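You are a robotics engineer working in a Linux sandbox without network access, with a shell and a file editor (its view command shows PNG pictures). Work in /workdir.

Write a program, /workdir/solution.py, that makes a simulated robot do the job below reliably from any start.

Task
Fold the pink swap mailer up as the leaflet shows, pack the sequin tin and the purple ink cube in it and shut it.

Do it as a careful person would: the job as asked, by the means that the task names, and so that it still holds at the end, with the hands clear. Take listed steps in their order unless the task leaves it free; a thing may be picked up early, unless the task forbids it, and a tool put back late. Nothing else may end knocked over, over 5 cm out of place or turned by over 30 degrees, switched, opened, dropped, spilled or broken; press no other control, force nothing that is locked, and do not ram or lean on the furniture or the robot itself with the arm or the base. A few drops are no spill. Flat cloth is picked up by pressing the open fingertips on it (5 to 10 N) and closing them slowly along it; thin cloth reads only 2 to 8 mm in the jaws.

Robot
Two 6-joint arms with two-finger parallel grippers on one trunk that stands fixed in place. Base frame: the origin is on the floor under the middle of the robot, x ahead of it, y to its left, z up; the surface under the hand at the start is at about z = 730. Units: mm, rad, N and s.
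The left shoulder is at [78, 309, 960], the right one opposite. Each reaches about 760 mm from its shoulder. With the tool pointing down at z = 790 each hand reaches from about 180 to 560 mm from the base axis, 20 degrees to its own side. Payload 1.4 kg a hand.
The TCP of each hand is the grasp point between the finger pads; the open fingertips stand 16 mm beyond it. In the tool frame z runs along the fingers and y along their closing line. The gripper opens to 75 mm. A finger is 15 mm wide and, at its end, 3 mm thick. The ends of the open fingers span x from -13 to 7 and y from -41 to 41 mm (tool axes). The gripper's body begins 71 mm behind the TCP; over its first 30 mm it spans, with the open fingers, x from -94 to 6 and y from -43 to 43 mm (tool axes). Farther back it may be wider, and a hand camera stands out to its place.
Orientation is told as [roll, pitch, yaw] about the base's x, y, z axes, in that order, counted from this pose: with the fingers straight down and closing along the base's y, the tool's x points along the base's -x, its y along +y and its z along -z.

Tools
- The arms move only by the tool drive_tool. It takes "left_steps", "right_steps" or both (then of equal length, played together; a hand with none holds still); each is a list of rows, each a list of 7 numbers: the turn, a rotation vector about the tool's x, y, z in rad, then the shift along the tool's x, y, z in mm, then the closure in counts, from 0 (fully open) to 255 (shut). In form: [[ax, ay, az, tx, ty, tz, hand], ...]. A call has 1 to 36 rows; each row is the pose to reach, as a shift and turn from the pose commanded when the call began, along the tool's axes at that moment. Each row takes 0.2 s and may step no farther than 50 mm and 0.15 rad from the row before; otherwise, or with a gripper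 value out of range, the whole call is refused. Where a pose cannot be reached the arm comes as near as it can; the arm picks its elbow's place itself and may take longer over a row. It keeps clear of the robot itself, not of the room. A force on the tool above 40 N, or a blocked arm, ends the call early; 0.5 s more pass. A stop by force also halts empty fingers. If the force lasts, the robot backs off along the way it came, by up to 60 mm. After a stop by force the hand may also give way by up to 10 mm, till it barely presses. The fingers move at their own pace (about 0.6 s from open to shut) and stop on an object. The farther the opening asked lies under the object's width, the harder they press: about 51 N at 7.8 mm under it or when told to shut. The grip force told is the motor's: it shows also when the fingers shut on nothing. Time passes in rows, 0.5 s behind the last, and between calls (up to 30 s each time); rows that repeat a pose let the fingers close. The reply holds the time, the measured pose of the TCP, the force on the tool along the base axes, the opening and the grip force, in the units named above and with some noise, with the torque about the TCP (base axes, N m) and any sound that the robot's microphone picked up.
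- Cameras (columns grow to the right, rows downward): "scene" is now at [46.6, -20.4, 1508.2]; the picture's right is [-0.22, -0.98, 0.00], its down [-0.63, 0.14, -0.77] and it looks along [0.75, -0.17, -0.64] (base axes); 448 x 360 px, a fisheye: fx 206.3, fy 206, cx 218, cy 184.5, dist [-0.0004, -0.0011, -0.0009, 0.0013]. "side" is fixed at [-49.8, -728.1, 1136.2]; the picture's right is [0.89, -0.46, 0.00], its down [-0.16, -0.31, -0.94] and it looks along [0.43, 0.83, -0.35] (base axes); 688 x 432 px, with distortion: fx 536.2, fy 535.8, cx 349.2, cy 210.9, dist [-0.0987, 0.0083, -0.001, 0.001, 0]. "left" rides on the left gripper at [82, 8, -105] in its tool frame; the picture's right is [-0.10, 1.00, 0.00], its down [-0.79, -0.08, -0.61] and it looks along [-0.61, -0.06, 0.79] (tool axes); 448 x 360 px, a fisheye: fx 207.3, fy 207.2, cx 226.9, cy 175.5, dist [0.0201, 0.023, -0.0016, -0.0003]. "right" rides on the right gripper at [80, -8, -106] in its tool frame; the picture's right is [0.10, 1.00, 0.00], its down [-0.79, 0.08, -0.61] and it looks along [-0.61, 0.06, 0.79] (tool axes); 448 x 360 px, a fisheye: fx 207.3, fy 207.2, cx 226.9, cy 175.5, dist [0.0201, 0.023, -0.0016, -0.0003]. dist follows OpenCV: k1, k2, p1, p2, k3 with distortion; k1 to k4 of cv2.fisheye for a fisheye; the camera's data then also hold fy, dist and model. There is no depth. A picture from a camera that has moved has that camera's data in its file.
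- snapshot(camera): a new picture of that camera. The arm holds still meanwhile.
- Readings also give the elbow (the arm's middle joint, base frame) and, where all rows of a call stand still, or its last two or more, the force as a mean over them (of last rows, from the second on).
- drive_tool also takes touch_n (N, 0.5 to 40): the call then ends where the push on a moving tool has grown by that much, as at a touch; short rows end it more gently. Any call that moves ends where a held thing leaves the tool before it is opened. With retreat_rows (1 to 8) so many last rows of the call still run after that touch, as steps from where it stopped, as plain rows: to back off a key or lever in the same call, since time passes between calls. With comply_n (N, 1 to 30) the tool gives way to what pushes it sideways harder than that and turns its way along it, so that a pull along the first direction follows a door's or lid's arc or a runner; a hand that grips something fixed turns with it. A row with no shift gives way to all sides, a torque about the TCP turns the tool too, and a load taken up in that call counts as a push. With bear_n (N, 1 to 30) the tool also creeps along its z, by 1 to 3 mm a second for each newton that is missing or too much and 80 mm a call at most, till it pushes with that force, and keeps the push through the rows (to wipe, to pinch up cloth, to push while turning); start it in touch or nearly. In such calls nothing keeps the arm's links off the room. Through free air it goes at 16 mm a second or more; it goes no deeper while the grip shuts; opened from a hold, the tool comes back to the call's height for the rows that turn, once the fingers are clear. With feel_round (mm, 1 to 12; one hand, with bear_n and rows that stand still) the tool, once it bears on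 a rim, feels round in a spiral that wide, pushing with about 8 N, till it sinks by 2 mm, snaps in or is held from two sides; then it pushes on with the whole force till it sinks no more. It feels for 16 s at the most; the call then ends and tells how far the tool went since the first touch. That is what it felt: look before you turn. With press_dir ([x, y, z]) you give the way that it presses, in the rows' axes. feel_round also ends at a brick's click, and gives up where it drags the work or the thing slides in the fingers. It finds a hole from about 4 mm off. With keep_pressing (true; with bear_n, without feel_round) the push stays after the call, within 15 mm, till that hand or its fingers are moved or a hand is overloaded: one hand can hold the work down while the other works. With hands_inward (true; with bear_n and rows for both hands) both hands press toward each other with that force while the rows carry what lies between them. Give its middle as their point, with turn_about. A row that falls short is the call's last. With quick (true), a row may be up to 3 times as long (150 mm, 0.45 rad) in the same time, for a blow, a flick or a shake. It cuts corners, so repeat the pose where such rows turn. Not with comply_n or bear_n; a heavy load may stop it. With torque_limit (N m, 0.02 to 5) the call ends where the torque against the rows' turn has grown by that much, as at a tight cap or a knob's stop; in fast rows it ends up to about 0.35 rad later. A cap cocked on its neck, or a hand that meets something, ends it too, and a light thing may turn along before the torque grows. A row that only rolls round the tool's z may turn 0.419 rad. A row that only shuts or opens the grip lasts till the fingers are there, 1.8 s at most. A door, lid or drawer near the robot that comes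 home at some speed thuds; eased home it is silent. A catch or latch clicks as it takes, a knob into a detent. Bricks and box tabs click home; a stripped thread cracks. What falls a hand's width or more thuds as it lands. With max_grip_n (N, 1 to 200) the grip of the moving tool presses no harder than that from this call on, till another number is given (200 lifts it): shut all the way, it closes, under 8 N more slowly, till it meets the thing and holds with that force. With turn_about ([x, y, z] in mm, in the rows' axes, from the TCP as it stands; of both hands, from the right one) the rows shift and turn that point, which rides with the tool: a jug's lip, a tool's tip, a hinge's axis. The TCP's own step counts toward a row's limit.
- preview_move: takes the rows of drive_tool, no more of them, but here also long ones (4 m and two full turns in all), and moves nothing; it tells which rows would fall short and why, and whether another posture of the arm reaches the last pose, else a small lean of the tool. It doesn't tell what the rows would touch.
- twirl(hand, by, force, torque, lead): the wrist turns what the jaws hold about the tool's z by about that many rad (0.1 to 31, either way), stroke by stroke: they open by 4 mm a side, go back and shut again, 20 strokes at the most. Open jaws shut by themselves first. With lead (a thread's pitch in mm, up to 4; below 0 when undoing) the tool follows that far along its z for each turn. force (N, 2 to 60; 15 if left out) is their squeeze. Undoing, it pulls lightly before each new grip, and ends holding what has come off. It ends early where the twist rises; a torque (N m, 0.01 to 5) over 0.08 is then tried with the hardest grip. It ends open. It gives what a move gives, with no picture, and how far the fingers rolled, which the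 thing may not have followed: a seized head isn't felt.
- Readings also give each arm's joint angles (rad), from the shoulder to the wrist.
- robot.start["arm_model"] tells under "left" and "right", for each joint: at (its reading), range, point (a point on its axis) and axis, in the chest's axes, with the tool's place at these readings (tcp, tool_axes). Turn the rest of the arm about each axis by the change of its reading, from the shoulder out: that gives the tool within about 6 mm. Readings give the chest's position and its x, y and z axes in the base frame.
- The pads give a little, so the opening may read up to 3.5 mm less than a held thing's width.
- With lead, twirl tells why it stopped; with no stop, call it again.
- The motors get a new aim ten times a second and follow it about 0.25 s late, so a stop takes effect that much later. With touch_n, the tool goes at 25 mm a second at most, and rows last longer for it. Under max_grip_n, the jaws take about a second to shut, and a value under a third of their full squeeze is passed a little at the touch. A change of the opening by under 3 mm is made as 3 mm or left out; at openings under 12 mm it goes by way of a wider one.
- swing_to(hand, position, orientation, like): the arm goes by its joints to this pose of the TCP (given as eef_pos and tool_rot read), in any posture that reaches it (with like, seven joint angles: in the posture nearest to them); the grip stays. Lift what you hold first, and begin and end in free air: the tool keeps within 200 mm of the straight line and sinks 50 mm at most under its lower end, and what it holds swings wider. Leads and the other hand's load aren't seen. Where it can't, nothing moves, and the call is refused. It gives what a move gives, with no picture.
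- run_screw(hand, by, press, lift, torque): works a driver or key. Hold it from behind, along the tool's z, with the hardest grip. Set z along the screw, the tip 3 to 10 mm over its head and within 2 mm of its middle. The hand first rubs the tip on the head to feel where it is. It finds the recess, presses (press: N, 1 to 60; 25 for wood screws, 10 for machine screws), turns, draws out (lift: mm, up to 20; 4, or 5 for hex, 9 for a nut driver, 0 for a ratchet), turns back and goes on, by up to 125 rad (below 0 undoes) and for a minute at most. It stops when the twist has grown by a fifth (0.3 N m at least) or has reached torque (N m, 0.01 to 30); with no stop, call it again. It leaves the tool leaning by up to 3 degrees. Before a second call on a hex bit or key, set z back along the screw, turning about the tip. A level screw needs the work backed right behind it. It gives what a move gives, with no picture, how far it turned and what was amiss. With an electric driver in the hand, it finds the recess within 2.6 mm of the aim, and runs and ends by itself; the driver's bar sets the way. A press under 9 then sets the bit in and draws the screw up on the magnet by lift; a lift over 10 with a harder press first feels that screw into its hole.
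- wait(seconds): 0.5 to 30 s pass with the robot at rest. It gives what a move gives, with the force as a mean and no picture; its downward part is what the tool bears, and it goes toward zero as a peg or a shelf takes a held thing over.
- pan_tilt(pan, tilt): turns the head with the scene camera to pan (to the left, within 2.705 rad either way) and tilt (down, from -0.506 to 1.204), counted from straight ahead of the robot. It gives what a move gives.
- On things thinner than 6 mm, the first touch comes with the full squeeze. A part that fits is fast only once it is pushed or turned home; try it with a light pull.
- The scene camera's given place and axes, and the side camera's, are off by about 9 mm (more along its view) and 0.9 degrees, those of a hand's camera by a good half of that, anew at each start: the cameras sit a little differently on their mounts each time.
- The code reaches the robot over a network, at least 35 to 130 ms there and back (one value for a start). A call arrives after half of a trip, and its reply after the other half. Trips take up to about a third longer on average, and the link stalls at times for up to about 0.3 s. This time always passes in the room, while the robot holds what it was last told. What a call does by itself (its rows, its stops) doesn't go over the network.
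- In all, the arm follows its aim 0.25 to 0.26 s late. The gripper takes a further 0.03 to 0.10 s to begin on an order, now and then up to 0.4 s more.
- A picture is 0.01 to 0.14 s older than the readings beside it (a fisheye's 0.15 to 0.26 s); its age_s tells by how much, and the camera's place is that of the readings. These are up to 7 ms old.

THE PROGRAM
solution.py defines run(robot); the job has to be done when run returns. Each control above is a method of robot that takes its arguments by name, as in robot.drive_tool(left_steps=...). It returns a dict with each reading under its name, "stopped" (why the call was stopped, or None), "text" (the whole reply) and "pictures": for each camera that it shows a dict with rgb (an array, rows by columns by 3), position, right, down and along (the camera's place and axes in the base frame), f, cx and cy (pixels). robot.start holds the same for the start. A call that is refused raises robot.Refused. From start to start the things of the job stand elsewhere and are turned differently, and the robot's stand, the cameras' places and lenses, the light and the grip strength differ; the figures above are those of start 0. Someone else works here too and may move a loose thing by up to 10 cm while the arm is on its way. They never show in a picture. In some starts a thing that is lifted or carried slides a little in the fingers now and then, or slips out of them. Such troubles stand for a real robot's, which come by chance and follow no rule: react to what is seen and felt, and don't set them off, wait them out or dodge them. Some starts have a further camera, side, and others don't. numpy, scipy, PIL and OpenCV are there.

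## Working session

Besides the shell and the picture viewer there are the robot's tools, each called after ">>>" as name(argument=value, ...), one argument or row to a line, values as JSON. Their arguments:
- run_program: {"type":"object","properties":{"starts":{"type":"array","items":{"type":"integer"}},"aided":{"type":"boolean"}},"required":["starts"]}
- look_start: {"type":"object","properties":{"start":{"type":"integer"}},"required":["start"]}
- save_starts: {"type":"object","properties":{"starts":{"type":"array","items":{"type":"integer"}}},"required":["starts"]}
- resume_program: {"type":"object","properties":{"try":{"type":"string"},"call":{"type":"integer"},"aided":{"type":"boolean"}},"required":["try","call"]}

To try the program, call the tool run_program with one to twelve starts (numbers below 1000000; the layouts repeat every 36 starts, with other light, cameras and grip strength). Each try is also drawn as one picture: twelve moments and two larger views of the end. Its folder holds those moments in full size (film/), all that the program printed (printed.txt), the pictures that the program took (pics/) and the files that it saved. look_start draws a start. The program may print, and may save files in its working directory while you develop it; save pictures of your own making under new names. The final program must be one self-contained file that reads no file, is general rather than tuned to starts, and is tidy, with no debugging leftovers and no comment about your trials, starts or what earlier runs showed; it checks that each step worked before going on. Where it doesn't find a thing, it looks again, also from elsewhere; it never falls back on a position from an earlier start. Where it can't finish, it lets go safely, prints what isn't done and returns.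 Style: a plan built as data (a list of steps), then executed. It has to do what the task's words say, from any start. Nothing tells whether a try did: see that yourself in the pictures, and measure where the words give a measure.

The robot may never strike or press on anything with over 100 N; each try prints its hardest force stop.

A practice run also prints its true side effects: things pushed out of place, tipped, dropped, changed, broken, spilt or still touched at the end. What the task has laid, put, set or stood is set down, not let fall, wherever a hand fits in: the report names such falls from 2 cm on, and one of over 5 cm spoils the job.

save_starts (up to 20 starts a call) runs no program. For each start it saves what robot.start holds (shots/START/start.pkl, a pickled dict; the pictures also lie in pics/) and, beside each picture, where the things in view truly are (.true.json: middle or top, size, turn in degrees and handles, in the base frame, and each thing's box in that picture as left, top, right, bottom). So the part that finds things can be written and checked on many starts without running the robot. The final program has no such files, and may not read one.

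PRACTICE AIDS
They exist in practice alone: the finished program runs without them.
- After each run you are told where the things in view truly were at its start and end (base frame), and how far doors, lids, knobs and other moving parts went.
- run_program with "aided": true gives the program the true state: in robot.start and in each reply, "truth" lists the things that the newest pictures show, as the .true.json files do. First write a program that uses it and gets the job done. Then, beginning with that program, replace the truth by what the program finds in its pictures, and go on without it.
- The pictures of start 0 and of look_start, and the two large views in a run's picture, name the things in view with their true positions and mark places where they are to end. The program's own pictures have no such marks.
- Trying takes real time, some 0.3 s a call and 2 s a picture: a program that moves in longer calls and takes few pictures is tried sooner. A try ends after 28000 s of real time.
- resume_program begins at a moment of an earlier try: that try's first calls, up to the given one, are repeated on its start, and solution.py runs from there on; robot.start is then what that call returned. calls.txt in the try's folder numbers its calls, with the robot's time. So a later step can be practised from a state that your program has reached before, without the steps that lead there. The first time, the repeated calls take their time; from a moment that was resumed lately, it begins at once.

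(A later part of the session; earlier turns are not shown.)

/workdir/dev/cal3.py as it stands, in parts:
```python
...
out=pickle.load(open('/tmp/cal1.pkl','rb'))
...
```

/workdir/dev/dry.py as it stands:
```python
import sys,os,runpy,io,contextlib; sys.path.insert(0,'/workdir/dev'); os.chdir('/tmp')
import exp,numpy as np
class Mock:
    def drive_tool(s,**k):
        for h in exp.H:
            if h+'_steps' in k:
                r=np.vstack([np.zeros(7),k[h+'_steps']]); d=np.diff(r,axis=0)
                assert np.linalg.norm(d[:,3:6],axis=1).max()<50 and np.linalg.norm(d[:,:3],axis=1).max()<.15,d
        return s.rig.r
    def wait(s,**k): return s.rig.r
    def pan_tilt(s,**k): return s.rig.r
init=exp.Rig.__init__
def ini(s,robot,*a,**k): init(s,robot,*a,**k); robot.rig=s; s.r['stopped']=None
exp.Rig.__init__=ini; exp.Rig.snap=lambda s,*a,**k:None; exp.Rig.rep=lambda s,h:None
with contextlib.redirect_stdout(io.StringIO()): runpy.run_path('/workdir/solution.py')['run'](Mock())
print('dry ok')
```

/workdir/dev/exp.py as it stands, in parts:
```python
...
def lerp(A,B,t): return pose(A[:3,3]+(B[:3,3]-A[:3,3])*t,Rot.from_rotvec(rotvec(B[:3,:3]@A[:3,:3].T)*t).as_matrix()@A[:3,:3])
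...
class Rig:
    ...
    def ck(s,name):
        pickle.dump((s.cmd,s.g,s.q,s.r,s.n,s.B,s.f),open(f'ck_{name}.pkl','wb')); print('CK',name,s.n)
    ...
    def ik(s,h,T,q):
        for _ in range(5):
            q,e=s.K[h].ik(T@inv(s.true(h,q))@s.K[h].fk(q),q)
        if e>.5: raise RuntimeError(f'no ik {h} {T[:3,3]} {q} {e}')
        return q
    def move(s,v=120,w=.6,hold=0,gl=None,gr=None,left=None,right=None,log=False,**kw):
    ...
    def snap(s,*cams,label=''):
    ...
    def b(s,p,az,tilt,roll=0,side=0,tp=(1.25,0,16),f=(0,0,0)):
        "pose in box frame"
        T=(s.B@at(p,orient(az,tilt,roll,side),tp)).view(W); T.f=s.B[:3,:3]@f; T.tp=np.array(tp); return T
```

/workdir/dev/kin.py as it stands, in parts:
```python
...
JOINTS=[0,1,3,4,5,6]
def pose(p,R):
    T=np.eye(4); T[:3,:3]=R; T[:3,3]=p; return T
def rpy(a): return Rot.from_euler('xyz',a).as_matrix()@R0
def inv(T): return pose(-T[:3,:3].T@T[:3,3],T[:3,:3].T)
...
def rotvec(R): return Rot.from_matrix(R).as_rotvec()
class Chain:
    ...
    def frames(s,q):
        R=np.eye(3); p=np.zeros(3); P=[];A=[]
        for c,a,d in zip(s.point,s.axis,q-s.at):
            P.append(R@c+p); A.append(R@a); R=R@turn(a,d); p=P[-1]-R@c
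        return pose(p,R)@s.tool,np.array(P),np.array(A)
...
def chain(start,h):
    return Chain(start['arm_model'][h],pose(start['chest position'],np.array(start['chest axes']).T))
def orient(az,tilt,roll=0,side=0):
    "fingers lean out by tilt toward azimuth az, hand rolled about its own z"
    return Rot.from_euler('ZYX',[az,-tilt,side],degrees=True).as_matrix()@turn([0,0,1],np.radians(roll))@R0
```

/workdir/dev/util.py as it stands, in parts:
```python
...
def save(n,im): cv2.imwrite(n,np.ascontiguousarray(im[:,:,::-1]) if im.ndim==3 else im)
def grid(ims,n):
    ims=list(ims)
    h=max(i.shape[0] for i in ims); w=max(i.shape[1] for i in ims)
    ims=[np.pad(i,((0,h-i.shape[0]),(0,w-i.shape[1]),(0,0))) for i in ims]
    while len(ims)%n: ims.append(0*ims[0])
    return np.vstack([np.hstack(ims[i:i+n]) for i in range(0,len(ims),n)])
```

>>> resume_program(
  try="015_start8",
  call=27,
  aided=true,
)

```text
start 8: the program ran to its end; ended at 71 s after 37 calls; force stops 0; side effects: swap box is still touched; picture: runs/017_start8/film.png
truly, at the start (base frame, mm): pink swap mailer middle [347.0, 42.0, 731.0], turned -96.0 degrees; sequin tin middle [397.0, -184.0, 739.0], turned -117.0 degrees; pink swap mailer inside top [351.0, 42.0, 732.0], turned -96.0 degrees; purple ink cube middle [545.0, 195.0, 739.0], turned 31.0 degrees; pink swap mailer right inner wall middle [331.0, -114.0, 731.0], turned to -0.0 degrees (shut 90.0, open 0.0); pink swap mailer right wall top middle [334.0, -88.0, 731.0], turned to -0.0 degrees (shut 90.0, open 0.0); pink swap mailer right outer wall middle [336.0, -62.0, 731.0], turned to -0.0 degrees (shut 90.0, open 0.0); pink swap mailer left inner wall middle [363.0, 198.0, 731.0], turned to -0.0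 degrees (shut 90.0, open 0.0); pink swap mailer left wall top middle [360.0, 173.0, 731.0], turned to -0.0 degrees (shut 90.0, open 0.0); pink swap mailer right front ear middle [264.0, -50.0, 731.0], turned to -0.0 degrees (shut 90.0, open 0.0); pink swap mailer left outer wall middle [357.0, 147.0, 731.0], turned to -0.0 degrees (shut 90.0, open 0.0); pink swap mailer left front ear middle [284.0, 149.0, 731.0], turned to -0.0 degrees (shut 90.0, open 0.0); pink swap mailer right back ear middle [410.0, -65.0, 731.0], turned to 0.0 degrees (shut 90.0, open 0.0); pink swap mailer left back ear middle [430.0, 134.0, 731.0], turned to 0.0 degrees (shut 90.0, open 0.0); pink swap mailer front wall middle [273.0, 50.0, 731.0], turned to 0.0 degrees (shut 90.0, open 0.0); pink swap mailer right lid wing middle [488.0, -63.0, 731.0], turned to 0.0 degrees (shut 90.0, open 0.0)
truly, at the end (base frame, mm): pink swap mailer middle [345.0, 35.0, 731.0], turned -96.0 degrees; sequin tin middle [397.0, -184.0, 739.0], turned -117.0 degrees; pink swap mailer inside top [349.0, 34.0, 732.0], turned -96.0 degrees; purple ink cube middle [545.0, 195.0, 739.0], turned 31.0 degrees; pink swap mailer back wall middle [420.0, 26.0, 731.0], turned to 0.0 degrees (shut 90.0, open 0.0); pink swap mailer front wall middle [271.0, 43.0, 731.0], turned to -0.0 degrees (shut 90.0, open 0.0); pink swap mailer right front ear middle [261.0, -57.0, 731.0], turned to 0.0 degrees (shut 90.0, open 0.0); pink swap mailer right back ear middle [407.0, -73.0, 731.0], turned to 0.0 degrees (shut 90.0, open 0.0); pink swap mailer right outer wall middle [334.0, -70.0, 731.0], turned to 0.0 degrees (shut 90.0, open 0.0); pink swap mailer lid middle [493.0, 18.0, 731.0], turned to -0.0 degrees (shut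 90.0, open 0.0); pink swap mailer right wall top middle [331.0, -96.0, 731.0], turned to -0.0 degrees (shut 90.0, open 0.0); pink swap mailer left back ear middle [429.0, 126.0, 731.0], turned to 0.0 degrees (shut 90.0, open 0.0); pink swap mailer right lid wing middle [485.0, -71.0, 731.0], turned to 0.0 degrees (shut 90.0, open 0.0); pink swap mailer left outer wall middle [356.0, 139.0, 731.0], turned to 0.0 degrees (shut 90.0, open 0.0); pink swap mailer left front ear middle [283.0, 142.0, 731.0], turned to 0.0 degrees (shut 90.0, open 0.0); pink swap mailer right inner wall middle [328.0, -121.0, 731.0], turned to -0.0 degrees (shut 90.0, open 0.0)
truly, parts that move: pink swap mailer right inner wall turns from 90 (shut) to 0 (open) degrees: -0 at the start, -0 to -0 on the way, -0 at the end; pink swap mailer right wall top turns from 90 (shut) to 0 (open) degrees: -0 at the start, -0 to -0 on the way, -0 at the end; pink swap mailer right outer wall turns from 90 (shut) to 0 (open) degrees: -0 at the start, -0 to -0 on the way, 0 at the end; pink swap mailer left inner wall turns from 90 (shut) to 0 (open) degrees: -0 at the start, -0 to -0 on the way, -0 at the end; pink swap mailer left wall top turns from 90 (shut) to 0 (open) degrees: -0 at the start, -0 to -0 on the way, -0 at the end; pink swap mailer right front ear turns from 90 (shut) to 0 (open) degrees: -0 at the start, -0 to -0 on the way, 0 at the end; pink swap mailer left outer wall turns from 90 (shut) to 0 (open) degrees: -0 at the start, -0 to -0 on the way, 0 at the end; pink swap mailer left front ear turns from 90 (shut) to 0 (open) degrees: -0 at the start, -0 to -0 on the way, 0 at the end
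  r aim [ 30.  -80.7   1.9] dev [-0.2  2.7  0.1] [ 1.   0.2 -0.1] F [ 0.3 -2.5  2. ] gap 37.2
  r aim [ 30.  -80.2   8.9] dev [-0.3  2.9 -3.8] [ 0.8 -0.1 -0.1] F [-0.2 -1.4 -1.2] gap 37.2
32  ([345.0, 35.0, 731.0], -96.0, 0) FW=2
  r aim [ 30.  -78.8  15.5] dev [-2.3  9.4 -2.3] [ 1.8  0.4 -0.2] F [ 0.5 -0.7 -0.6] gap 37.0
34  ([345.0, 35.0, 731.0], -96.0, 0) FW=1
  r aim [ 30.  -76.7  23. ] dev [-1.2 12.7 -1.4] [ 1.9  0.3 -0.2] F [ 0.1  0.1 -0.5] gap 37.0
36  ([345.0, 35.0, 731.0], -96.0, 0) FW=1
  r aim [ 30.  -80.7   1.9] dev [-0.4  4.3  0.2] [ 1.1 -0.1 -0.2] F [ 2.6 -4.1  3. ] gap 37.2
  r aim [ 30.  -80.2   8.9] dev [-0.7  3.3 -3.9] [ 0.9 -0.   0. ] F [ 0.1 -3.7 -1.1] gap 37.2
41  ([345.0, 35.0, 731.0], -96.0, 0) FW=3
  r aim [ 30.  -78.8  15.5] dev [-0.5  3.2 -5.9] [ 0.9  0.1 -0.1] F [-0.7 -3.9 -1.5] gap 37.2
43  ([345.0, 35.0, 731.0], -96.0, 0) FW=8
  r aim [ 30.  -76.7  23. ] dev [-0.9  1.3 -6.7] [-0.4 -0.  -0.2] F [-0.7 -2.7 -1.2] gap 37.2
45  ([345.0, 35.0, 732.0], -96.0, 1) BW=1 FW=11
  r aim [ 30.  -80.7   1.9] dev [-2.  5.  1.] [ 1.1  0.5 -0.3] F [ 0.5 -5.7  2.5] gap 37.5
  r aim [ 30.  -80.2   8.9] dev [-1.7  4.4 -4.5] [ 1.   0.4 -0.3] F [ 0.2 -5.2  0. ] gap 37.5
50  ([345.0, 35.0, 731.0], -96.0, 0) FW=2
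  r aim [ 30.  -78.8  15.5] dev [-1.3  3.6 -6.5] [ 1.   0.4 -0. ] F [-0.5 -4.  -1.5] gap 37.5
52  ([345.0, 35.0, 731.0], -96.0, 0) FW=7
  r aim [ 30.  -76.7  23. ] dev [-2.8 26.9  0.9] [ 5.2  0.5 -0.9] F [ 0.6  0.4 -1. ] gap 37.0
54  ([345.0, 35.0, 731.0], -96.0, 0) 
  r aim [ 30.  -81.1   4.5] dev [0.9 4.1 0.6] [ 0.8 -0.  -0.3] F [-1.  -3.5  1.2] gap 37.2
  r aim [ 30.  -80.7  11.4] dev [ 1.1 16.3  1.5] [ 3.2 -0.2 -0.7] F [-0.5 -0.2 -0.8] gap 37.0
59  ([345.0, 35.0, 731.0], -96.0, 0) 
  r aim [ 30.  -79.3  18. ] dev [-1.6 15.9  0.5] [ 3.2  0.2 -0.5] F [ 0.8 -0.6 -0.3] gap 37.0
61  ([345.0, 35.0, 731.0], -96.0, 0) 
  r aim [ 30.  -77.4  25.5] dev [-1.4 16.3  1. ] [ 3.   0.  -0.3] F [-0.9  0.4 -0.1] gap 37.0
63  ([345.0, 35.0, 731.0], -96.0, 0)
```

```bash
cd /workdir && cat > solution.py <<'E'
import sys; sys.path.insert(0,'/workdir/dev')
from exp import *
def run(robot):
    R=Rig(robot,8,('015_start8','front'))
    tp=(1.25,-2.3,16)
    P=lambda y,z,f=(0,0,0),t=4:R.b([30,y,z],90,t,90,tp=tp,f=f)
    def A(a,r,t=4,T=0):
        c,s=np.cos(np.radians(a)),np.sin(np.radians(a)); return P(-51-r*c,r*s+.3,(0,T*s,T*c),t)
    R.move(right=[P(-104,60)])
    R.move(left=[R.b([30,44,3],0,30,f=(0,0,-5)),R.b([30,44,3],0,30,f=(0,-2.5,-5)),R.b([30,4,3],0,30,f=(0,-2.5,-5)),R.b([30,4,3],0,30,f=(0,0,-5)),R.b([30,4,15],0,30)],v=50)
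    R.snap('right','side')
    R.move(left=[R.b([-30,20,15],0,30),R.b([-30,20,3],0,30),R.b([-30,20,3],0,30,f=(0,0,-15))],v=50)
    R.snap('right')
    R.ck('edge')
    R.move(right=[P(-106,20,t=20),P(-106,-14,t=20)],v=60,log=True)
    R.snap('right','side')
E
python3 dev/dry.py
```

```text
dry ok
```

>>> resume_program(
  try="015_start8",
  call=27,
  aided=true,
)

```text
start 8: the program ran to its end; ended at 45 s after 9 calls; force stops 0; side effects: swap box is still touched; picture: runs/018_start8/film.png
truly, at the start (base frame, mm): pink swap mailer middle [347.0, 42.0, 731.0], turned -96.0 degrees; sequin tin middle [397.0, -184.0, 739.0], turned -117.0 degrees; pink swap mailer inside top [351.0, 42.0, 732.0], turned -96.0 degrees; purple ink cube middle [545.0, 195.0, 739.0], turned 31.0 degrees; pink swap mailer right inner wall middle [331.0, -114.0, 731.0], turned to -0.0 degrees (shut 90.0, open 0.0); pink swap mailer right wall top middle [334.0, -88.0, 731.0], turned to -0.0 degrees (shut 90.0, open 0.0); pink swap mailer right outer wall middle [336.0, -62.0, 731.0], turned to -0.0 degrees (shut 90.0, open 0.0); pink swap mailer left inner wall middle [363.0, 198.0, 731.0], turned to -0.0 degrees (shut 90.0, open 0.0); pink swap mailer left wall top middle [360.0, 173.0, 731.0], turned to -0.0 degrees (shut 90.0, open 0.0); pink swap mailer right front ear middle [264.0, -50.0, 731.0], turned to -0.0 degrees (shut 90.0, open 0.0); pink swap mailer left outer wall middle [357.0, 147.0, 731.0], turned to -0.0 degrees (shut 90.0, open 0.0); pink swap mailer left front ear middle [284.0, 149.0, 731.0], turned to -0.0 degrees (shut 90.0, open 0.0); pink swap mailer right back ear middle [410.0, -65.0, 731.0], turned to 0.0 degrees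 (shut 90.0, open 0.0); pink swap mailer left back ear middle [430.0, 134.0, 731.0], turned to 0.0 degrees (shut 90.0, open 0.0); pink swap mailer front wall middle [273.0, 50.0, 731.0], turned to 0.0 degrees (shut 90.0, open 0.0); pink swap mailer right lid wing middle [488.0, -63.0, 731.0], turned to 0.0 degrees (shut 90.0, open 0.0)
truly, at the end (base frame, mm): pink swap mailer middle [322.0, 37.0, 731.0], turned -98.0 degrees; sequin tin middle [397.0, -184.0, 739.0], turned -117.0 degrees; pink swap mailer inside top [326.0, 37.0, 732.0], turned -98.0 degrees; purple ink cube middle [545.0, 195.0, 739.0], turned 31.0 degrees; pink swap mailer front wall middle [248.0, 48.0, 731.0], turned to 0.0 degrees (shut 90.0, open 0.0); pink swap mailer back wall middle [396.0, 26.0, 731.0], turned to 0.0 degrees (shut 90.0, open 0.0); pink swap mailer left outer wall middle [337.0, 141.0, 731.0], turned to 0.0 degrees (shut 90.0, open 0.0); pink swap mailer left back ear middle [409.0, 126.0, 731.0], turned to 0.0 degrees (shut 90.0, open 0.0); pink swap mailer right front ear middle [235.0, -51.0, 731.0], turned to 0.0 degrees (shut 90.0, open 0.0); pink swap mailer left wall top middle [341.0, 167.0, 731.0], turned to 0.0 degrees (shut 90.0, open 0.0); pink swap mailer left front ear middle [264.0, 147.0, 731.0], turned to 0.0 degrees (shut 90.0, open 0.0); pink swap mailer left inner wall middle [345.0, 192.0, 731.0], turned to 0.0 degrees (shut 90.0, open 0.0); pink swap mailer right outer wall middle [307.0, -67.0, 731.0], turned to 0.0 degrees (shut 90.0, open 0.0); pink swap mailer lid middle [469.0, 15.0, 731.0], turned to 0.0 degrees (shut 90.0, open 0.0); pink swap mailer left lid wing middle [484.0, 104.0, 731.0], turned to 0.0 degrees (shut 90.0, open 0.0);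 pink swap mailer right back ear middle [380.0, -73.0, 731.0], turned to 0.0 degrees (shut 90.0, open 0.0)
truly, parts that move: pink swap mailer right inner wall turns from 90 (shut) to 0 (open) degrees: -0 at the start, -0 to -0 on the way, -0 at the end; pink swap mailer right wall top turns from 90 (shut) to 0 (open) degrees: -0 at the start, -0 to -0 on the way, 0 at the end; pink swap mailer right outer wall turns from 90 (shut) to 0 (open) degrees: -0 at the start, -0 to -0 on the way, 0 at the end; pink swap mailer left inner wall turns from 90 (shut) to 0 (open) degrees: -0 at the start, -0 to -0 on the way, 0 at the end; pink swap mailer left wall top turns from 90 (shut) to 0 (open) degrees: -0 at the start, -0 to -0 on the way, 0 at the end; pink swap mailer right front ear turns from 90 (shut) to 0 (open) degrees: -0 at the start, -0 to -0 on the way, 0 at the end; pink swap mailer left outer wall turns from 90 (shut) to 0 (open) degrees: -0 at the start, -0 to -0 on the way, 0 at the end; pink swap mailer left front ear turns from 90 (shut) to 0 (open) degrees: -0 at the start, -0 to -0 on the way, 0 at the end
31  ([322.0, 37.0, 731.0], -98.0, 0) 
33  ([322.0, 37.0, 731.0], -98.0, 0) 
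CK edge 33
  r aim [  30.  -108.2  -14.8] dev [ 0.1 14.4 57.1] [-8.6  0.1  1.2] F [-0.1  0.9  0.6] gap 0.0
36  ([322.0, 37.0, 731.0], -98.0, 0)
```

View /workdir/dev/sheet.jpg

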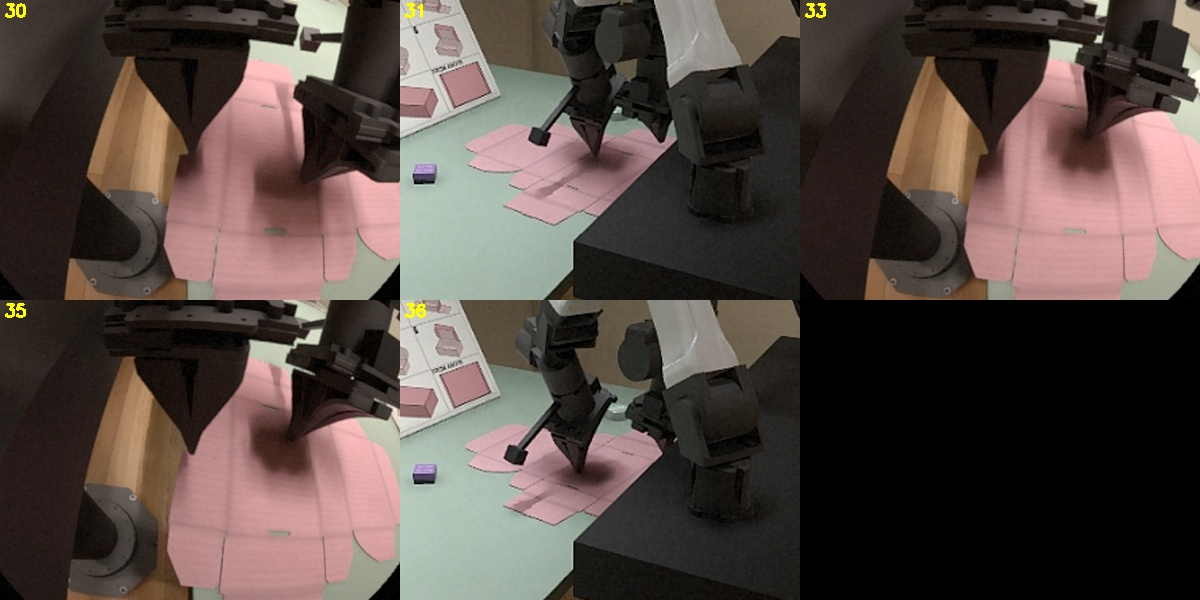

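```bash
cd /workdir && cat > solution.py <<'E'
import sys; sys.path.insert(0,'/workdir/dev')
from exp import *
def run(robot):
    R=Rig(robot,8,('018_start8','edge'))
    tp=(1.25,-2.3,16)
    P=lambda y,z,f=(0,0,0),t=4:R.b([30,y,z],90,t,90,tp=tp,f=f)
    def pv(h,T):
        D=inv(R.cmd[h])@T; r=robot.preview_move(**{h+'_steps':[[*rotvec(D[:3,:3]),*D[:3,3],255]]}); return r
    r=pv('right',P(-106,-14,t=20)); print(r.keys()); print(r['text'])
    print(pv('right',P(-106,-14,t=5))['text'])
    print(pv('right',R.b([-10,20,10],180,10))['text'])
    R.move(right=[P(-106,20,t=20),P(-106,-14,t=20)],v=60,log=True)
    print(R.r['text']); print(R.r.keys())
E
python3 - <<'E'
import pickle
s=pickle.load(open('/workdir/shots/8/start.pkl','rb'))
import numpy as np
np.set_printoptions(precision=2,suppress=True,linewidth=200)
m=s['arm_model']['right']
for k in m: print(k,np.array(m[k]).tolist())
E
```

```text
at [0.56182, 0.30962, 0.0, 1.49784, 1.33483, 1.57411, 0.5606]
range [[-2.58309, 3.01942], [-1.53589, 2.05949], [0.0, 0.0], [0.03491, 3.05433], [-1.53589, 1.53589], [0.03491, 3.10669], [-2.05949, 2.05949]]
point [[60.0, -300.0, -40.9], [76.9, -289.3, 0.0], [76.9, -289.3, 0.0], [145.0, -246.5, 251.5], [358.5, -112.1, 252.4], [391.9, -91.1, 178.3], [358.5, -112.3, 143.1]]
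axis [[0.0, 0.0, 1.0], [-0.5327, 0.8463, 0.0], [0.0, 0.0, 0.0], [-0.5327, 0.8463, 0.0], [-0.5327, 0.8463, 0.0], [-0.8463, -0.5327, 0.0006], [0.0013, -0.0032, -1.0]]
slides [False, False, False, False, False, False, False]
tcp [314.6, -112.8, 12.0]
tool_axes [[-1.0, -0.0011, -0.0013], [-0.0011, 1.0, -0.0032], [0.0013, -0.0032, -1.0]]
```

>>> resume_program(
  try="018_start8",
  call=33,
)

```text
start 8: the program ran to its end; ended at 45 s after 4 calls; force stops 0; side effects: swap box is still touched; picture: runs/019_start8/film.png
truly, at the start (base frame, mm): pink swap mailer middle [347.0, 42.0, 731.0], turned -96.0 degrees; sequin tin middle [397.0, -184.0, 739.0], turned -117.0 degrees; pink swap mailer inside top [351.0, 42.0, 732.0], turned -96.0 degrees; purple ink cube middle [545.0, 195.0, 739.0], turned 31.0 degrees; pink swap mailer right inner wall middle [331.0, -114.0, 731.0], turned to -0.0 degrees (shut 90.0, open 0.0); pink swap mailer right wall top middle [334.0, -88.0, 731.0], turned to -0.0 degrees (shut 90.0, open 0.0); pink swap mailer right outer wall middle [336.0, -62.0, 731.0], turned to -0.0 degrees (shut 90.0, open 0.0); pink swap mailer left inner wall middle [363.0, 198.0, 731.0], turned to -0.0 degrees (shut 90.0, open 0.0); pink swap mailer left wall top middle [360.0, 173.0, 731.0], turned to -0.0 degrees (shut 90.0, open 0.0); pink swap mailer right front ear middle [264.0, -50.0, 731.0], turned to -0.0 degrees (shut 90.0, open 0.0); pink swap mailer left outer wall middle [357.0, 147.0, 731.0], turned to -0.0 degrees (shut 90.0, open 0.0); pink swap mailer left front ear middle [284.0, 149.0, 731.0], turned to -0.0 degrees (shut 90.0, open 0.0); pink swap mailer right back ear middle [410.0, -65.0, 731.0],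 turned to 0.0 degrees (shut 90.0, open 0.0); pink swap mailer left back ear middle [430.0, 134.0, 731.0], turned to 0.0 degrees (shut 90.0, open 0.0); pink swap mailer front wall middle [273.0, 50.0, 731.0], turned to 0.0 degrees (shut 90.0, open 0.0); pink swap mailer right lid wing middle [488.0, -63.0, 731.0], turned to 0.0 degrees (shut 90.0, open 0.0)
truly, at the end (base frame, mm): pink swap mailer middle [322.0, 37.0, 731.0], turned -98.0 degrees; sequin tin middle [397.0, -184.0, 739.0], turned -117.0 degrees; pink swap mailer inside top [326.0, 37.0, 732.0], turned -98.0 degrees; purple ink cube middle [545.0, 195.0, 739.0], turned 31.0 degrees; pink swap mailer back wall middle [396.0, 26.0, 731.0], turned to 0.0 degrees (shut 90.0, open 0.0); pink swap mailer front wall middle [248.0, 48.0, 731.0], turned to 0.0 degrees (shut 90.0, open 0.0); pink swap mailer left outer wall middle [337.0, 141.0, 731.0], turned to 0.0 degrees (shut 90.0, open 0.0); pink swap mailer left back ear middle [409.0, 126.0, 731.0], turned to 0.0 degrees (shut 90.0, open 0.0); pink swap mailer right front ear middle [235.0, -51.0, 731.0], turned to 0.0 degrees (shut 90.0, open 0.0); pink swap mailer left wall top middle [341.0, 167.0, 731.0], turned to 0.0 degrees (shut 90.0, open 0.0); pink swap mailer left front ear middle [264.0, 147.0, 731.0], turned to 0.0 degrees (shut 90.0, open 0.0); pink swap mailer left inner wall middle [345.0, 192.0, 731.0], turned to 0.0 degrees (shut 90.0, open 0.0); pink swap mailer right outer wall middle [307.0, -67.0, 731.0], turned to 0.0 degrees (shut 90.0, open 0.0); pink swap mailer lid middle [469.0, 15.0, 731.0], turned to 0.0 degrees (shut 90.0, open 0.0); pink swap mailer left lid wing middle [484.0, 104.0, 731.0], turned to 0.0 degrees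 (shut 90.0, open 0.0); pink swap mailer right back ear middle [380.0, -73.0, 731.0], turned to 0.0 degrees (shut 90.0, open 0.0)
truly, parts that move: pink swap mailer right inner wall turns from 90 (shut) to 0 (open) degrees: -0 at the start, -0 to -0 on the way, -0 at the end; pink swap mailer right wall top turns from 90 (shut) to 0 (open) degrees: -0 at the start, -0 to -0 on the way, 0 at the end; pink swap mailer right outer wall turns from 90 (shut) to 0 (open) degrees: -0 at the start, -0 to -0 on the way, 0 at the end; pink swap mailer left inner wall turns from 90 (shut) to 0 (open) degrees: -0 at the start, -0 to -0 on the way, 0 at the end; pink swap mailer left wall top turns from 90 (shut) to 0 (open) degrees: -0 at the start, -0 to -0 on the way, 0 at the end; pink swap mailer right front ear turns from 90 (shut) to 0 (open) degrees: -0 at the start, -0 to -0 on the way, 0 at the end; pink swap mailer left outer wall turns from 90 (shut) to 0 (open) degrees: -0 at the start, -0 to -0 on the way, 0 at the end; pink swap mailer left front ear turns from 90 (shut) to 0 (open) degrees: -0 at the start, -0 to -0 on the way, 0 at the end
dict_keys(['stopped', 'text', 'right hand would fall short', 'pictures'])
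right hand would fall short: row 1 (row 1: the arm would meet the robot's body; short by 39.0 mm and 0.14 rad; no clear posture reaches the last pose from here; it does with the tool turned by [-0.297, 0.419, -0.122] rad about the base axes)
every row is in reach
right hand would fall short: row 1 (row 1: the arm would meet the other arm; short by 114.0 mm and 0.14 rad; no clear posture reaches the last pose from here; it does with the tool turned by [0.524, -0.07, 0.0] rad about the base axes)
  r aim [  30.  -108.2  -14.8] dev [-0.5 14.8 58.1] [-8.6  0.2  1.1] F [1.1 0.1 0.4] gap 0.0
t: 45.2
left_eef_pos: [349.3, 77.8, 743.9]
left_tool_rot: [-0.052, -0.538, -1.777]
left_force: [-0.7, 0.8, 16.4]
left_wrist_torque: [-0.03, -0.06, -0.05]
left_finger_gap: 0.0
left_grip_force: 33.8
left_joint angles: [0.524, 0.644, 0.0, 2.012, 0.36, 1.045, -1.234]
left_elbow: [214.9, 211.0, 1170.9]
right_eef_pos: [216.6, 28.1, 793.4]
right_tool_rot: [-0.199, -0.038, 1.447]
right_force: [-0.1, -1.1, 0.4]
right_wrist_torque: [-0.02, 0.02, 0.01]
right_finger_gap: 0.0
right_grip_force: 34.5
right_joint angles: [1.236, 0.634, 0.0, 1.77, 0.658, 1.758, -0.215]
right_elbow: [118.0, -133.0, 1173.0]
right hand out of reach, approached as far as the arm can: row 3 (row 3: the arm would meet the robot's body; short by 7.0 mm and 0.035 rad)
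right joints allow a turn about the tool's z of: [2.269, 0.0]
chest position: [-0.1, 0.2, 960.0]
chest axes: [[1.0, 0.0, 0.0002], [0.0, 1.0, 0.0], [-0.0002, 0.0, 1.0]]
head pan, tilt: [0.169, 0.733]
dict_keys(['stopped', 'text', 't', 'left_eef_pos', 'left_tool_rot', 'left_force', 'left_wrist_torque', 'left_finger_gap', 'left_grip_force', 'left_joint angles', 'left_elbow', 'right_eef_pos', 'right_tool_rot', 'right_force', 'right_wrist_torque', 'right_finger_gap', 'right_grip_force', 'right_joint angles', 'right_elbow', 'right hand out of reach, approached as far as the arm can', "right joints allow a turn about the tool's z of", 'chest position', 'chest axes', 'head pan, tilt', 'pictures'])
```

```bash
cd /workdir && cat > solution.py <<'E'
import sys,re; sys.path.insert(0,'/workdir/dev')
from exp import *
def run(robot):
    s0=robot.start; K={h:chain(s0,h) for h in H}; rng=np.random.default_rng(0); out=[]
    cmd={h:pose(s0[h+'_eef_pos'],rpy(s0[h+'_tool_rot'])) for h in H}
    def go(h,T,g=255):
        n=int(max(np.linalg.norm(T[:3,3]-cmd[h][:3,3])/40,np.linalg.norm(rotvec(T[:3,:3].T@cmd[h][:3,:3]))/.12))+1
        r=robot.drive_tool(**{h+'_steps':[[*rotvec((D:=inv(cmd[h])@lerp(cmd[h],T,k/n))[:3,:3]),*D[:3,3],g] for k in range(1,n+1)]})
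        cmd[h]=T
        if r['stopped'] or any('out of reach' in k for k in r): print('short',r['stopped']); cmd[h]=pose(r[h+'_eef_pos'],rpy(r[h+'_tool_rot']))
        return r
    def ori(h,p):
        az=np.degrees(np.arctan2(p[1]-K[h].point[0][1],p[0]-60))
        return orient(az,rng.uniform(-15,45),rng.uniform(-110,110),rng.uniform(-30,30))
    def line(T0,d,ql,g):
        Ts=[pose(T0[:3,3]+d*k*7,T0[:3,:3]) for k in range(34)]; q=K['right'].at; Q=[]
        for T in Ts:
            q,e=K['right'].ik(T,q)
            if e>.5: break
            Q.append(q)
        if len(Q)<20: return 0
        r=robot.preview_move(right_steps=[[*rotvec((D:=inv(cmd['right'])@T)[:3,:3]),*D[:3,3],g] for T in Ts[:len(Q)]])
        out.append((ql,Q,g,r['text'])); return 1
    go('right',pose([380,-380,900],orient(0,0)))
    r=go('left',pose([300,420,950],orient(0,0))); n=0
    while n<200:
        p=np.array([360,rng.uniform(-400,150),rng.uniform(735,830)]); n+=line(pose(p,ori('right',p-[130,0,0])),np.array([-1.,0,0]),np.array(r['left_joint angles'])[JOINTS],255)
    for i in range(24):
        while 1:
            p=np.array([rng.uniform(330,420),rng.uniform(20,80),840]); T=pose(p,ori('left',p))
            if K['left'].ik(T,K['left'].at)[1]<.5: break
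        go('left',pose([380,80,870],orient(-35,10)))
        r=go('left',T); n=0
        while n<20:
            a=rng.uniform(.9,2.2); d=np.array([np.cos(a),np.sin(a),0]); t=p+rng.uniform(-1,1,3)*[40,20,50]
            n+=line(pose(t-d*260,ori('right',t)),d,np.array(r['left_joint angles'])[JOINTS],255)
    pickle.dump(out,open('/workdir/dev/coll.pkl','wb'))
    for o in out[::170]: print(o[3][:300])
E
```

```text
(no output)
```

>>> run_program(
  starts=[2],
)

```text
start 2: the program ran to its end; ended at 168 s after 730 calls; force stops 0; side effects: none; picture: runs/020_start2/film.png
truly, at the start (base frame, mm): pink swap mailer middle [389.0, 27.0, 731.0], turned -57.0 degrees; sequin tin middle [431.0, -280.0, 739.0], turned 89.0 degrees; pink swap mailer inside top [393.0, 29.0, 732.0], turned -57.0 degrees; purple ink cube middle [520.0, 297.0, 739.0], turned 111.0 degrees; pink swap mailer right front ear middle [381.0, -97.0, 731.0], turned to -0.0 degrees (shut 90.0, open 0.0); pink swap mailer front wall middle [326.0, -14.0, 731.0], turned to 0.0 degrees (shut 90.0, open 0.0); pink swap mailer right outer wall middle [446.0, -62.0, 731.0], turned to -0.0 degrees (shut 90.0, open 0.0); pink swap mailer right wall top middle [460.0, -84.0, 731.0], turned to -0.0 degrees (shut 90.0, open 0.0); pink swap mailer right inner wall middle [474.0, -106.0, 731.0], turned to -0.0 degrees (shut 90.0, open 0.0); pink swap mailer left front ear middle [274.0, 72.0, 731.0], turned to -0.0 degrees (shut 90.0, open 0.0); teal pennant middle [332.0, 485.0, 738.0], turned -90.0 degrees; pink swap mailer right back ear middle [505.0, -19.0, 731.0], turned to 0.0 degrees (shut 90.0, open 0.0); pink swap mailer back wall middle [453.0, 67.0, 731.0],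 turned to -0.0 degrees (shut 90.0, open 0.0); pink pennant middle [332.0, 585.0, 738.0], turned -90.0 degrees; pink swap mailer left outer wall middle [333.0, 115.0, 731.0], turned to -0.0 degrees (shut 90.0, open 0.0); purple pennant middle [402.0, 460.0, 738.0], turned -90.0 degrees
truly, at the end (base frame, mm): pink swap mailer middle [389.0, 27.0, 731.0], turned -57.0 degrees; sequin tin middle [431.0, -280.0, 739.0], turned 89.0 degrees; pink swap mailer inside top [393.0, 29.0, 732.0], turned -57.0 degrees; purple ink cube middle [520.0, 297.0, 739.0], turned 111.0 degrees; pink swap mailer back wall middle [453.0, 67.0, 731.0], turned to -0.0 degrees (shut 90.0, open 0.0); pink swap mailer front wall middle [326.0, -14.0, 731.0], turned to 0.0 degrees (shut 90.0, open 0.0); pink swap mailer left outer wall middle [333.0, 115.0, 731.0], turned to -0.0 degrees (shut 90.0, open 0.0); pink swap mailer left back ear middle [397.0, 151.0, 731.0], turned to 0.0 degrees (shut 90.0, open 0.0); pink swap mailer right outer wall middle [446.0, -62.0, 731.0], turned to -0.0 degrees (shut 90.0, open 0.0); pink swap mailer right back ear middle [505.0, -19.0, 731.0], turned to 0.0 degrees (shut 90.0, open 0.0); pink swap mailer left wall top middle [319.0, 137.0, 731.0], turned to -0.0 degrees (shut 90.0, open 0.0); pink swap mailer left front ear middle [274.0, 72.0, 731.0], turned to -0.0 degrees (shut 90.0, open 0.0); pink swap mailer lid middle [515.0, 107.0, 731.0], turned to -0.0 degrees (shut 90.0, open 0.0); pink swap mailer right wall top middle [460.0, -84.0, 731.0], turned to -0.0 degrees (shut 90.0, open 0.0); pink swap mailer right front ear middle [381.0, -97.0, 731.0], turned to -0.0 degrees (shut 90.0, open 0.0); pink swap mailer left inner wall middle [305.0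, 159.0, 731.0], turned to -0.0 degrees (shut 90.0, open 0.0)
truly, parts that move: pink swap mailer right front ear turns from 90 (shut) to 0 (open) degrees: -0 at the start, -0 to -0 on the way, -0 at the end; pink swap mailer front wall turns from 90 (shut) to 0 (open) degrees: 0 at the start, 0 to 0 on the way, 0 at the end; pink swap mailer right outer wall turns from 90 (shut) to 0 (open) degrees: -0 at the start, -0 to -0 on the way, -0 at the end; pink swap mailer right wall top turns from 90 (shut) to 0 (open) degrees: -0 at the start, -0 to -0 on the way, -0 at the end; pink swap mailer right inner wall turns from 90 (shut) to 0 (open) degrees: -0 at the start, -0 to -0 on the way, -0 at the end; pink swap mailer left front ear turns from 90 (shut) to 0 (open) degrees: -0 at the start, -0 to -0 on the way, -0 at the end; pink swap mailer right back ear turns from 90 (shut) to 0 (open) degrees: 0 at the start, 0 to 0 on the way, 0 at the end; pink swap mailer back wall turns from 90 (shut) to 0 (open) degrees: -0 at the start, -0 to -0 on the way, -0 at the end
right hand would fall short: row 29, 30, 31, 32, 33, 34 (row 29: the arm would meet the robot's body; short by 4.0 mm and 0.0 rad; no clear posture reaches the last pose from here)
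right hand would fall short: row 13, 14, 15, 16, 17, 18, 19, 20, 21, 22, 23, 24, 25, 26, 27, 28, 29, 30, 31, 32, 33, 34 (row 13: the arm would meet the robot's body; short by 10.0 mm and 0.0 rad; no clear posture reaches the last pose from here)
right hand would fall short: row 34 (row 34: the arm would meet the other arm; short by 8.0 mm and 0.0 rad; no clear posture reaches the last pose from here; it does with the tool turned by [0.105, 0.227, 0.07] rad about the base axes)
every row is in reach
```

```bash
cd /workdir/dev && cat > collfit.py <<'E'
from util import *
from kin import *
import re
from scipy.optimize import least_squares
s0=pickle.load(open('../shots/2/start.pkl','rb')); K={h:chain(s0,h) for h in ('left','right')}
out=pickle.load(open('coll.pkl','rb'))
def links(k,q):
    F,P,A=k.frames(q); u=P[3]-P[2]; u/=np.linalg.norm(u)
    return np.array([F,pose(P[3],np.array([A[4],A[3],np.cross(A[4],A[3])]).T),pose(P[3],np.array([u,A[3],np.cross(u,A[3])]).T)])
D=[];cnt={}
for ql,Q,g,t in out:
    m=re.search(r'\(row (\d+): ([^;]*)',t); why=m[2] if m else 'free'; k=int(m[1]) if m else 0
    cnt[why,k==1]=cnt.get((why,k==1),0)+1
    L=links(K['left'],ql)
    if k>1 and 'meet' in why: D.append((L,links(K['right'],(Q[k-1]+Q[k-2])/2),1 if 'body' in why else 2))
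    if k==0: D+=[(L,links(K['right'],Q[-1]),0)]
print(cnt)
L=np.array([d[0] for d in D]);Rr=np.array([d[1] for d in D]);ty=np.array([d[2] for d in D])
S=np.array([[0,0,0,8,10],[0,-8,0,-15,16],[0,-20,0,-45,28],[0,-15,28,-82,22],[0,-15,-28,-82,22],[0,-72,28,-82,22],[0,-72,-28,-82,22],[0,-44,0,-115,35],[0,-44,0,-165,38],[0,30,0,-110,14],[0,60,6,-110,14],[0,88,8,-115,22],
[1,0,0,0,40],[1,-40,0,72,36],[1,-40,0,20,30],[2,-50,0,0,32],[2,-100,0,10,32],[2,-160,0,10,32],[2,-220,0,0,32]],float)
li=S[:,0].astype(int)
def cen(L,S,sg): 
    P=np.c_[S[:,:3],np.ones(len(S))]; P[9:12,1]*=sg
    return np.einsum('nsij,sj->nsi',L[:,li],P)[...,:3]
def dist(x):
    s=x[:-2].reshape(-1,4); a,b=cen(L,s,1),cen(Rr,s,-1)
    d2=(np.linalg.norm(a[:,:,None]-b[:,None],axis=3)-s[:,3]-s[:,3][:,None]).reshape(len(a),-1)
    u=b[...,0]-x[-2];v=b[...,2]-x[-1]; d1=np.hypot(np.maximum(u,0),np.maximum(v,0))+np.minimum(np.maximum(u,v),0)-s[:,3]
    return d1.min(1),d2.min(1),d2.argmin(1)
x0=np.r_[S[:,1:].ravel(),140,890]
def res(x):
    d1,d2,_=dist(x); return np.r_[np.where(ty==1,d1,np.where(ty==2,d2,np.minimum(np.minimum(d1,d2),0)))/3,(x-x0)/10]
F=links(K['left'],K['left'].at); print((inv(F[1])@F[0]@[-44,0,-166,1]),inv(F[1])@np.r_[K['left'].point[4],1])
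r=least_squares(res,x0,loss='soft_l1'); e=res(r.x)[:len(ty)]*3
for t in (0,1,2): print(t,(ty==t).sum(),np.percentile(e[ty==t],[0,2,16,50,84,98,100]))
a=dist(r.x)[2][ty==2]
print(np.c_[li,r.x[:-2].reshape(-1,4),np.bincount(np.r_[a//len(S),a%len(S)],minlength=len(S))].round().astype(int).tolist(),r.x[-2:])
E
time python3 collfit.py
```

```text
{("the arm would meet the robot's body", False): 201, ('free', False): 127, ('the arm would meet the other arm', False): 323, ("the arm would meet the robot's body", True): 22, ('the arm would meet the other arm', True): 7}
[  0.06   0.08 -74.29   1.  ] [ 39.53   0.09 -73.98   1.  ]
0 127 [-15.44 -10.31  -1.26   0.     0.     0.     0.  ]
1 201 [-26.73 -20.7   -5.77   0.13   5.6   15.49  40.59]
2 323 [-25.11 -14.3   -5.45   0.26   7.33  21.61  48.  ]
[[0, 13, 3, -3, 10, 6], [0, -17, -19, -14, 5, 3], [0, -36, 27, -56, 13, 23], [0, -18, 54, -96, 11, 40], [0, -6, -40, -80, 14, 32], [0, -89, 37, -69, 13, 55], [0, -85, -37, -91, 9, 57], [0, -52, 17, -119, 10, 11], [0, -54, 1, -194, 57, 184], [0, 7, 0, -121, 5, 3], [0, 90, 6, -98, 6, 10], [0, 107, 11, -120, 8, 30], [1, -6, 13, 1, 65, 61], [1, -51, 45, 67, 25, 129], [1, -39, 1, 20, 27, 0], [2, -48, 2, 1, 28, 0], [2, -99, 10, 16, 19, 0], [2, -160, -9, 35, 21, 2], [2, -225, 3, 4, 24, 0]] [152.92 860.97]
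real	1m15.276s
user	1m9.293s
sys	0m15.900s
```

```bash
cd /workdir/dev && sed -i 's/\[1,0,0,0,40\],\[1,-40,0,72,36\],\[1,-40,0,20,30\]/[1,0,15,0,35],[1,0,-15,0,35],[1,60,0,-74,36],[1,30,0,-30,30]/' collfit.py && time OMP_NUM_THREADS=1 python3 collfit.py; python3 - <<'E'
import sys; sys.path.insert(0,'/workdir/dev')
from util import *
import glob
fs=sorted(glob.glob('/workdir/runs/018_start8/pics/*side.png'))
a=cv2.imread(fs[-1])[:,:,::-1]; b=cv2.imread('/workdir/shots/0/pics/000_side.png')[:,:,::-1]
save('/tmp/a.png',grid([(255*(i/255.)**.5).astype(np.uint8) for i in (a,b)],2))
E
```

```text
{("the arm would meet the robot's body", False): 201, ('free', False): 127, ('the arm would meet the other arm', False): 323, ("the arm would meet the robot's body", True): 22, ('the arm would meet the other arm', True): 7}
[  0.06   0.08 -74.29   1.  ] [ 39.53   0.09 -73.98   1.  ]
0 127 [-6.34 -5.55 -0.12  0.    0.    0.    0.  ]
1 201 [-29.39 -12.75  -3.75   0.07   3.51  15.64  43.35]
2 323 [-14.76  -9.44  -4.     0.     4.22  11.48  18.04]
[[0, 6, 10, -8, 9, 2], [0, -14, -1, -20, 2, 0], [0, 1, -13, -40, 10, 3], [0, -22, 37, -92, 9, 17], [0, -10, -40, -81, 10, 13], [0, -86, 33, -67, 12, 29], [0, -93, -36, -89, 7, 41], [0, -48, 9, -117, 11, 7], [0, -48, -1, -160, 35, 53], [0, 36, -9, -122, 2, 8], [0, 70, 4, -94, 2, 3], [0, 92, 9, -124, 13, 31], [1, -64, 2, 67, 32, 165], [1, 22, -12, -19, 37, 26], [1, 70, -10, -81, 28, 188], [1, 30, 0, -30, 30, 0], [2, 2, -1, -12, 50, 56], [2, -99, 5, 11, 32, 0], [2, -166, -2, 23, 49, 4], [2, -220, 0, 0, 32, 0]] [158.9  861.28]
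real	0m45.122s
user	0m35.704s
sys	0m9.376s
```

View /tmp/a.png

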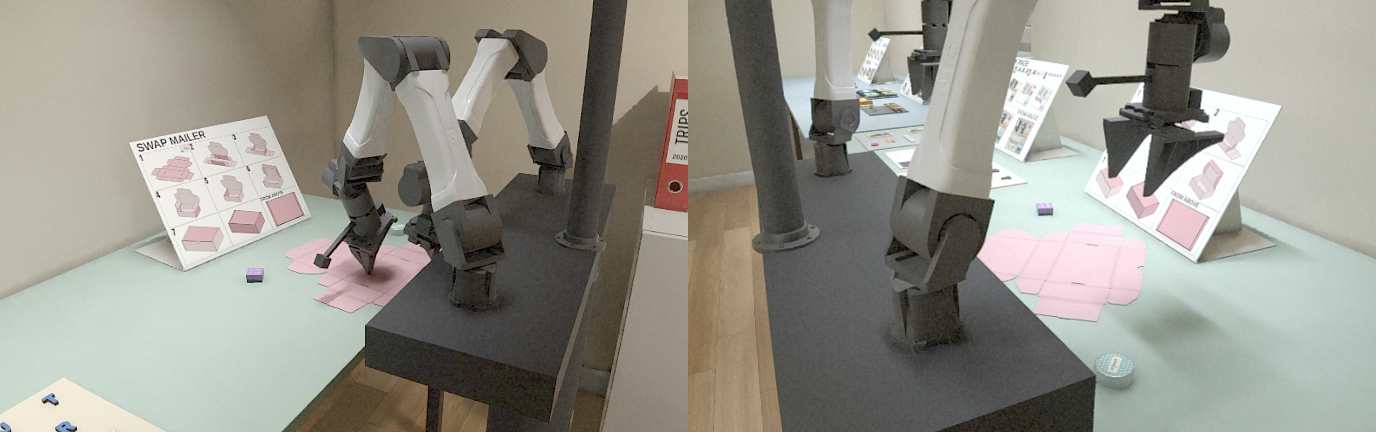

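```bash
cd /workdir/dev && python3 - <<'E'
s=open('collfit.py').read()
s=s.replace("    return np.array([F,pose(P[3],np.array([A[4],A[3],np.cross(A[4],A[3])]).T),pose(P[3],np.array([u,A[3],np.cross(u,A[3])]).T)])",
"""    w=(F@[-44,0,-166,1])[:3]; x=(P[4]-w)/39.5; z=(P[3]-w)/74.2; y=np.cross(z,x)
    return np.array([F,pose(w,np.array([x,y,z]).T),pose(P[3],np.array([u,y,np.cross(u,y)]).T)])""")
s=s.replace("[1,0,15,0,35],[1,0,-15,0,35],[1,60,0,-74,36],[1,30,0,-30,30]","[1,0,15,74,35],[1,0,-15,74,35],[1,68,14,14,20],[1,68,-14,14,20],[1,68,14,-14,20],[1,68,-14,-14,20],[1,35,0,20,30]")
s=s.replace("v=b[...,2]-x[-1];","v=np.maximum(b[...,2]-x[-1],x[-3]-b[...,2]);").replace("x[:-2]","x[:-3]").replace("140,890]","790,150,860]").replace("(x-x0)/10","(x-x0)/5")
s=s.replace("[0,-15,28,-82,22],[0,-15,-28,-82,22],[0,-72,28,-82,22],[0,-72,-28,-82,22]","[0,-8,33,-82,13],[0,-8,-33,-82,13],[0,-84,33,-82,13],[0,-84,-33,-82,13],[0,-44,0,-82,30]").replace("[0,0,0,8,10],[0,-8,0,-15,16],[0,-20,0,-45,28]","[0,0,0,8,8],[0,-8,0,-15,13],[0,-20,0,-45,22]").replace("[0,30,0,-110,14],[0,60,6,-110,14],[0,88,8,-115,22]","[0,10,0,-120,8],[0,35,3,-120,8],[0,60,6,-120,8],[0,88,8,-118,16]")
open('collfit.py','w').write(s)
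E
time OMP_NUM_THREADS=1 python3 collfit.py
```

```text
{("the arm would meet the robot's body", False): 201, ('free', False): 127, ('the arm would meet the other arm', False): 323, ("the arm would meet the robot's body", True): 22, ('the arm would meet the other arm', True): 7}
[ 0.  0. -0.  1.] [39.45 -0.    0.28  1.  ]
0 127 [-7.45 -3.76  0.    0.    0.    0.    0.  ]
1 201 [-16.07  -7.93  -3.03   0.1    2.95  13.82  44.36]
2 323 [-17.73  -6.81  -2.67   0.02   3.03   9.79  21.27]
[[0, 3, -1, 8, 6, 0], [0, -5, 4, -17, 11, 1], [0, -5, -4, -48, 13, 3], [0, -5, 28, -75, 8, 6], [0, -6, -35, -79, 5, 5], [0, -84, 31, -71, 9, 16], [0, -89, -33, -85, 9, 36], [0, -41, 1, -86, 6, 2], [0, -40, 26, -120, 10, 12], [0, -43, 2, -154, 32, 31], [0, 9, -2, -123, 12, 7], [0, 32, 4, -122, 4, 4], [0, 57, 0, -120, 5, 8], [0, 92, -8, -121, 8, 23], [1, 5, 11, 67, 41, 50], [1, 2, -14, 59, 36, 26], [1, 72, 15, 14, 22, 102], [1, 72, -10, 24, 21, 55], [1, 77, 12, -20, 17, 95], [1, 70, -9, -12, 24, 135], [1, 35, -2, 17, 31, 20], [2, -50, 2, -1, 34, 2], [2, -100, 1, 10, 32, 3], [2, -160, -6, 13, 43, 4], [2, -220, 0, 0, 32, 0]] [164.44 865.17]
real	2m4.810s
user	1m39.351s
sys	0m25.429s
```

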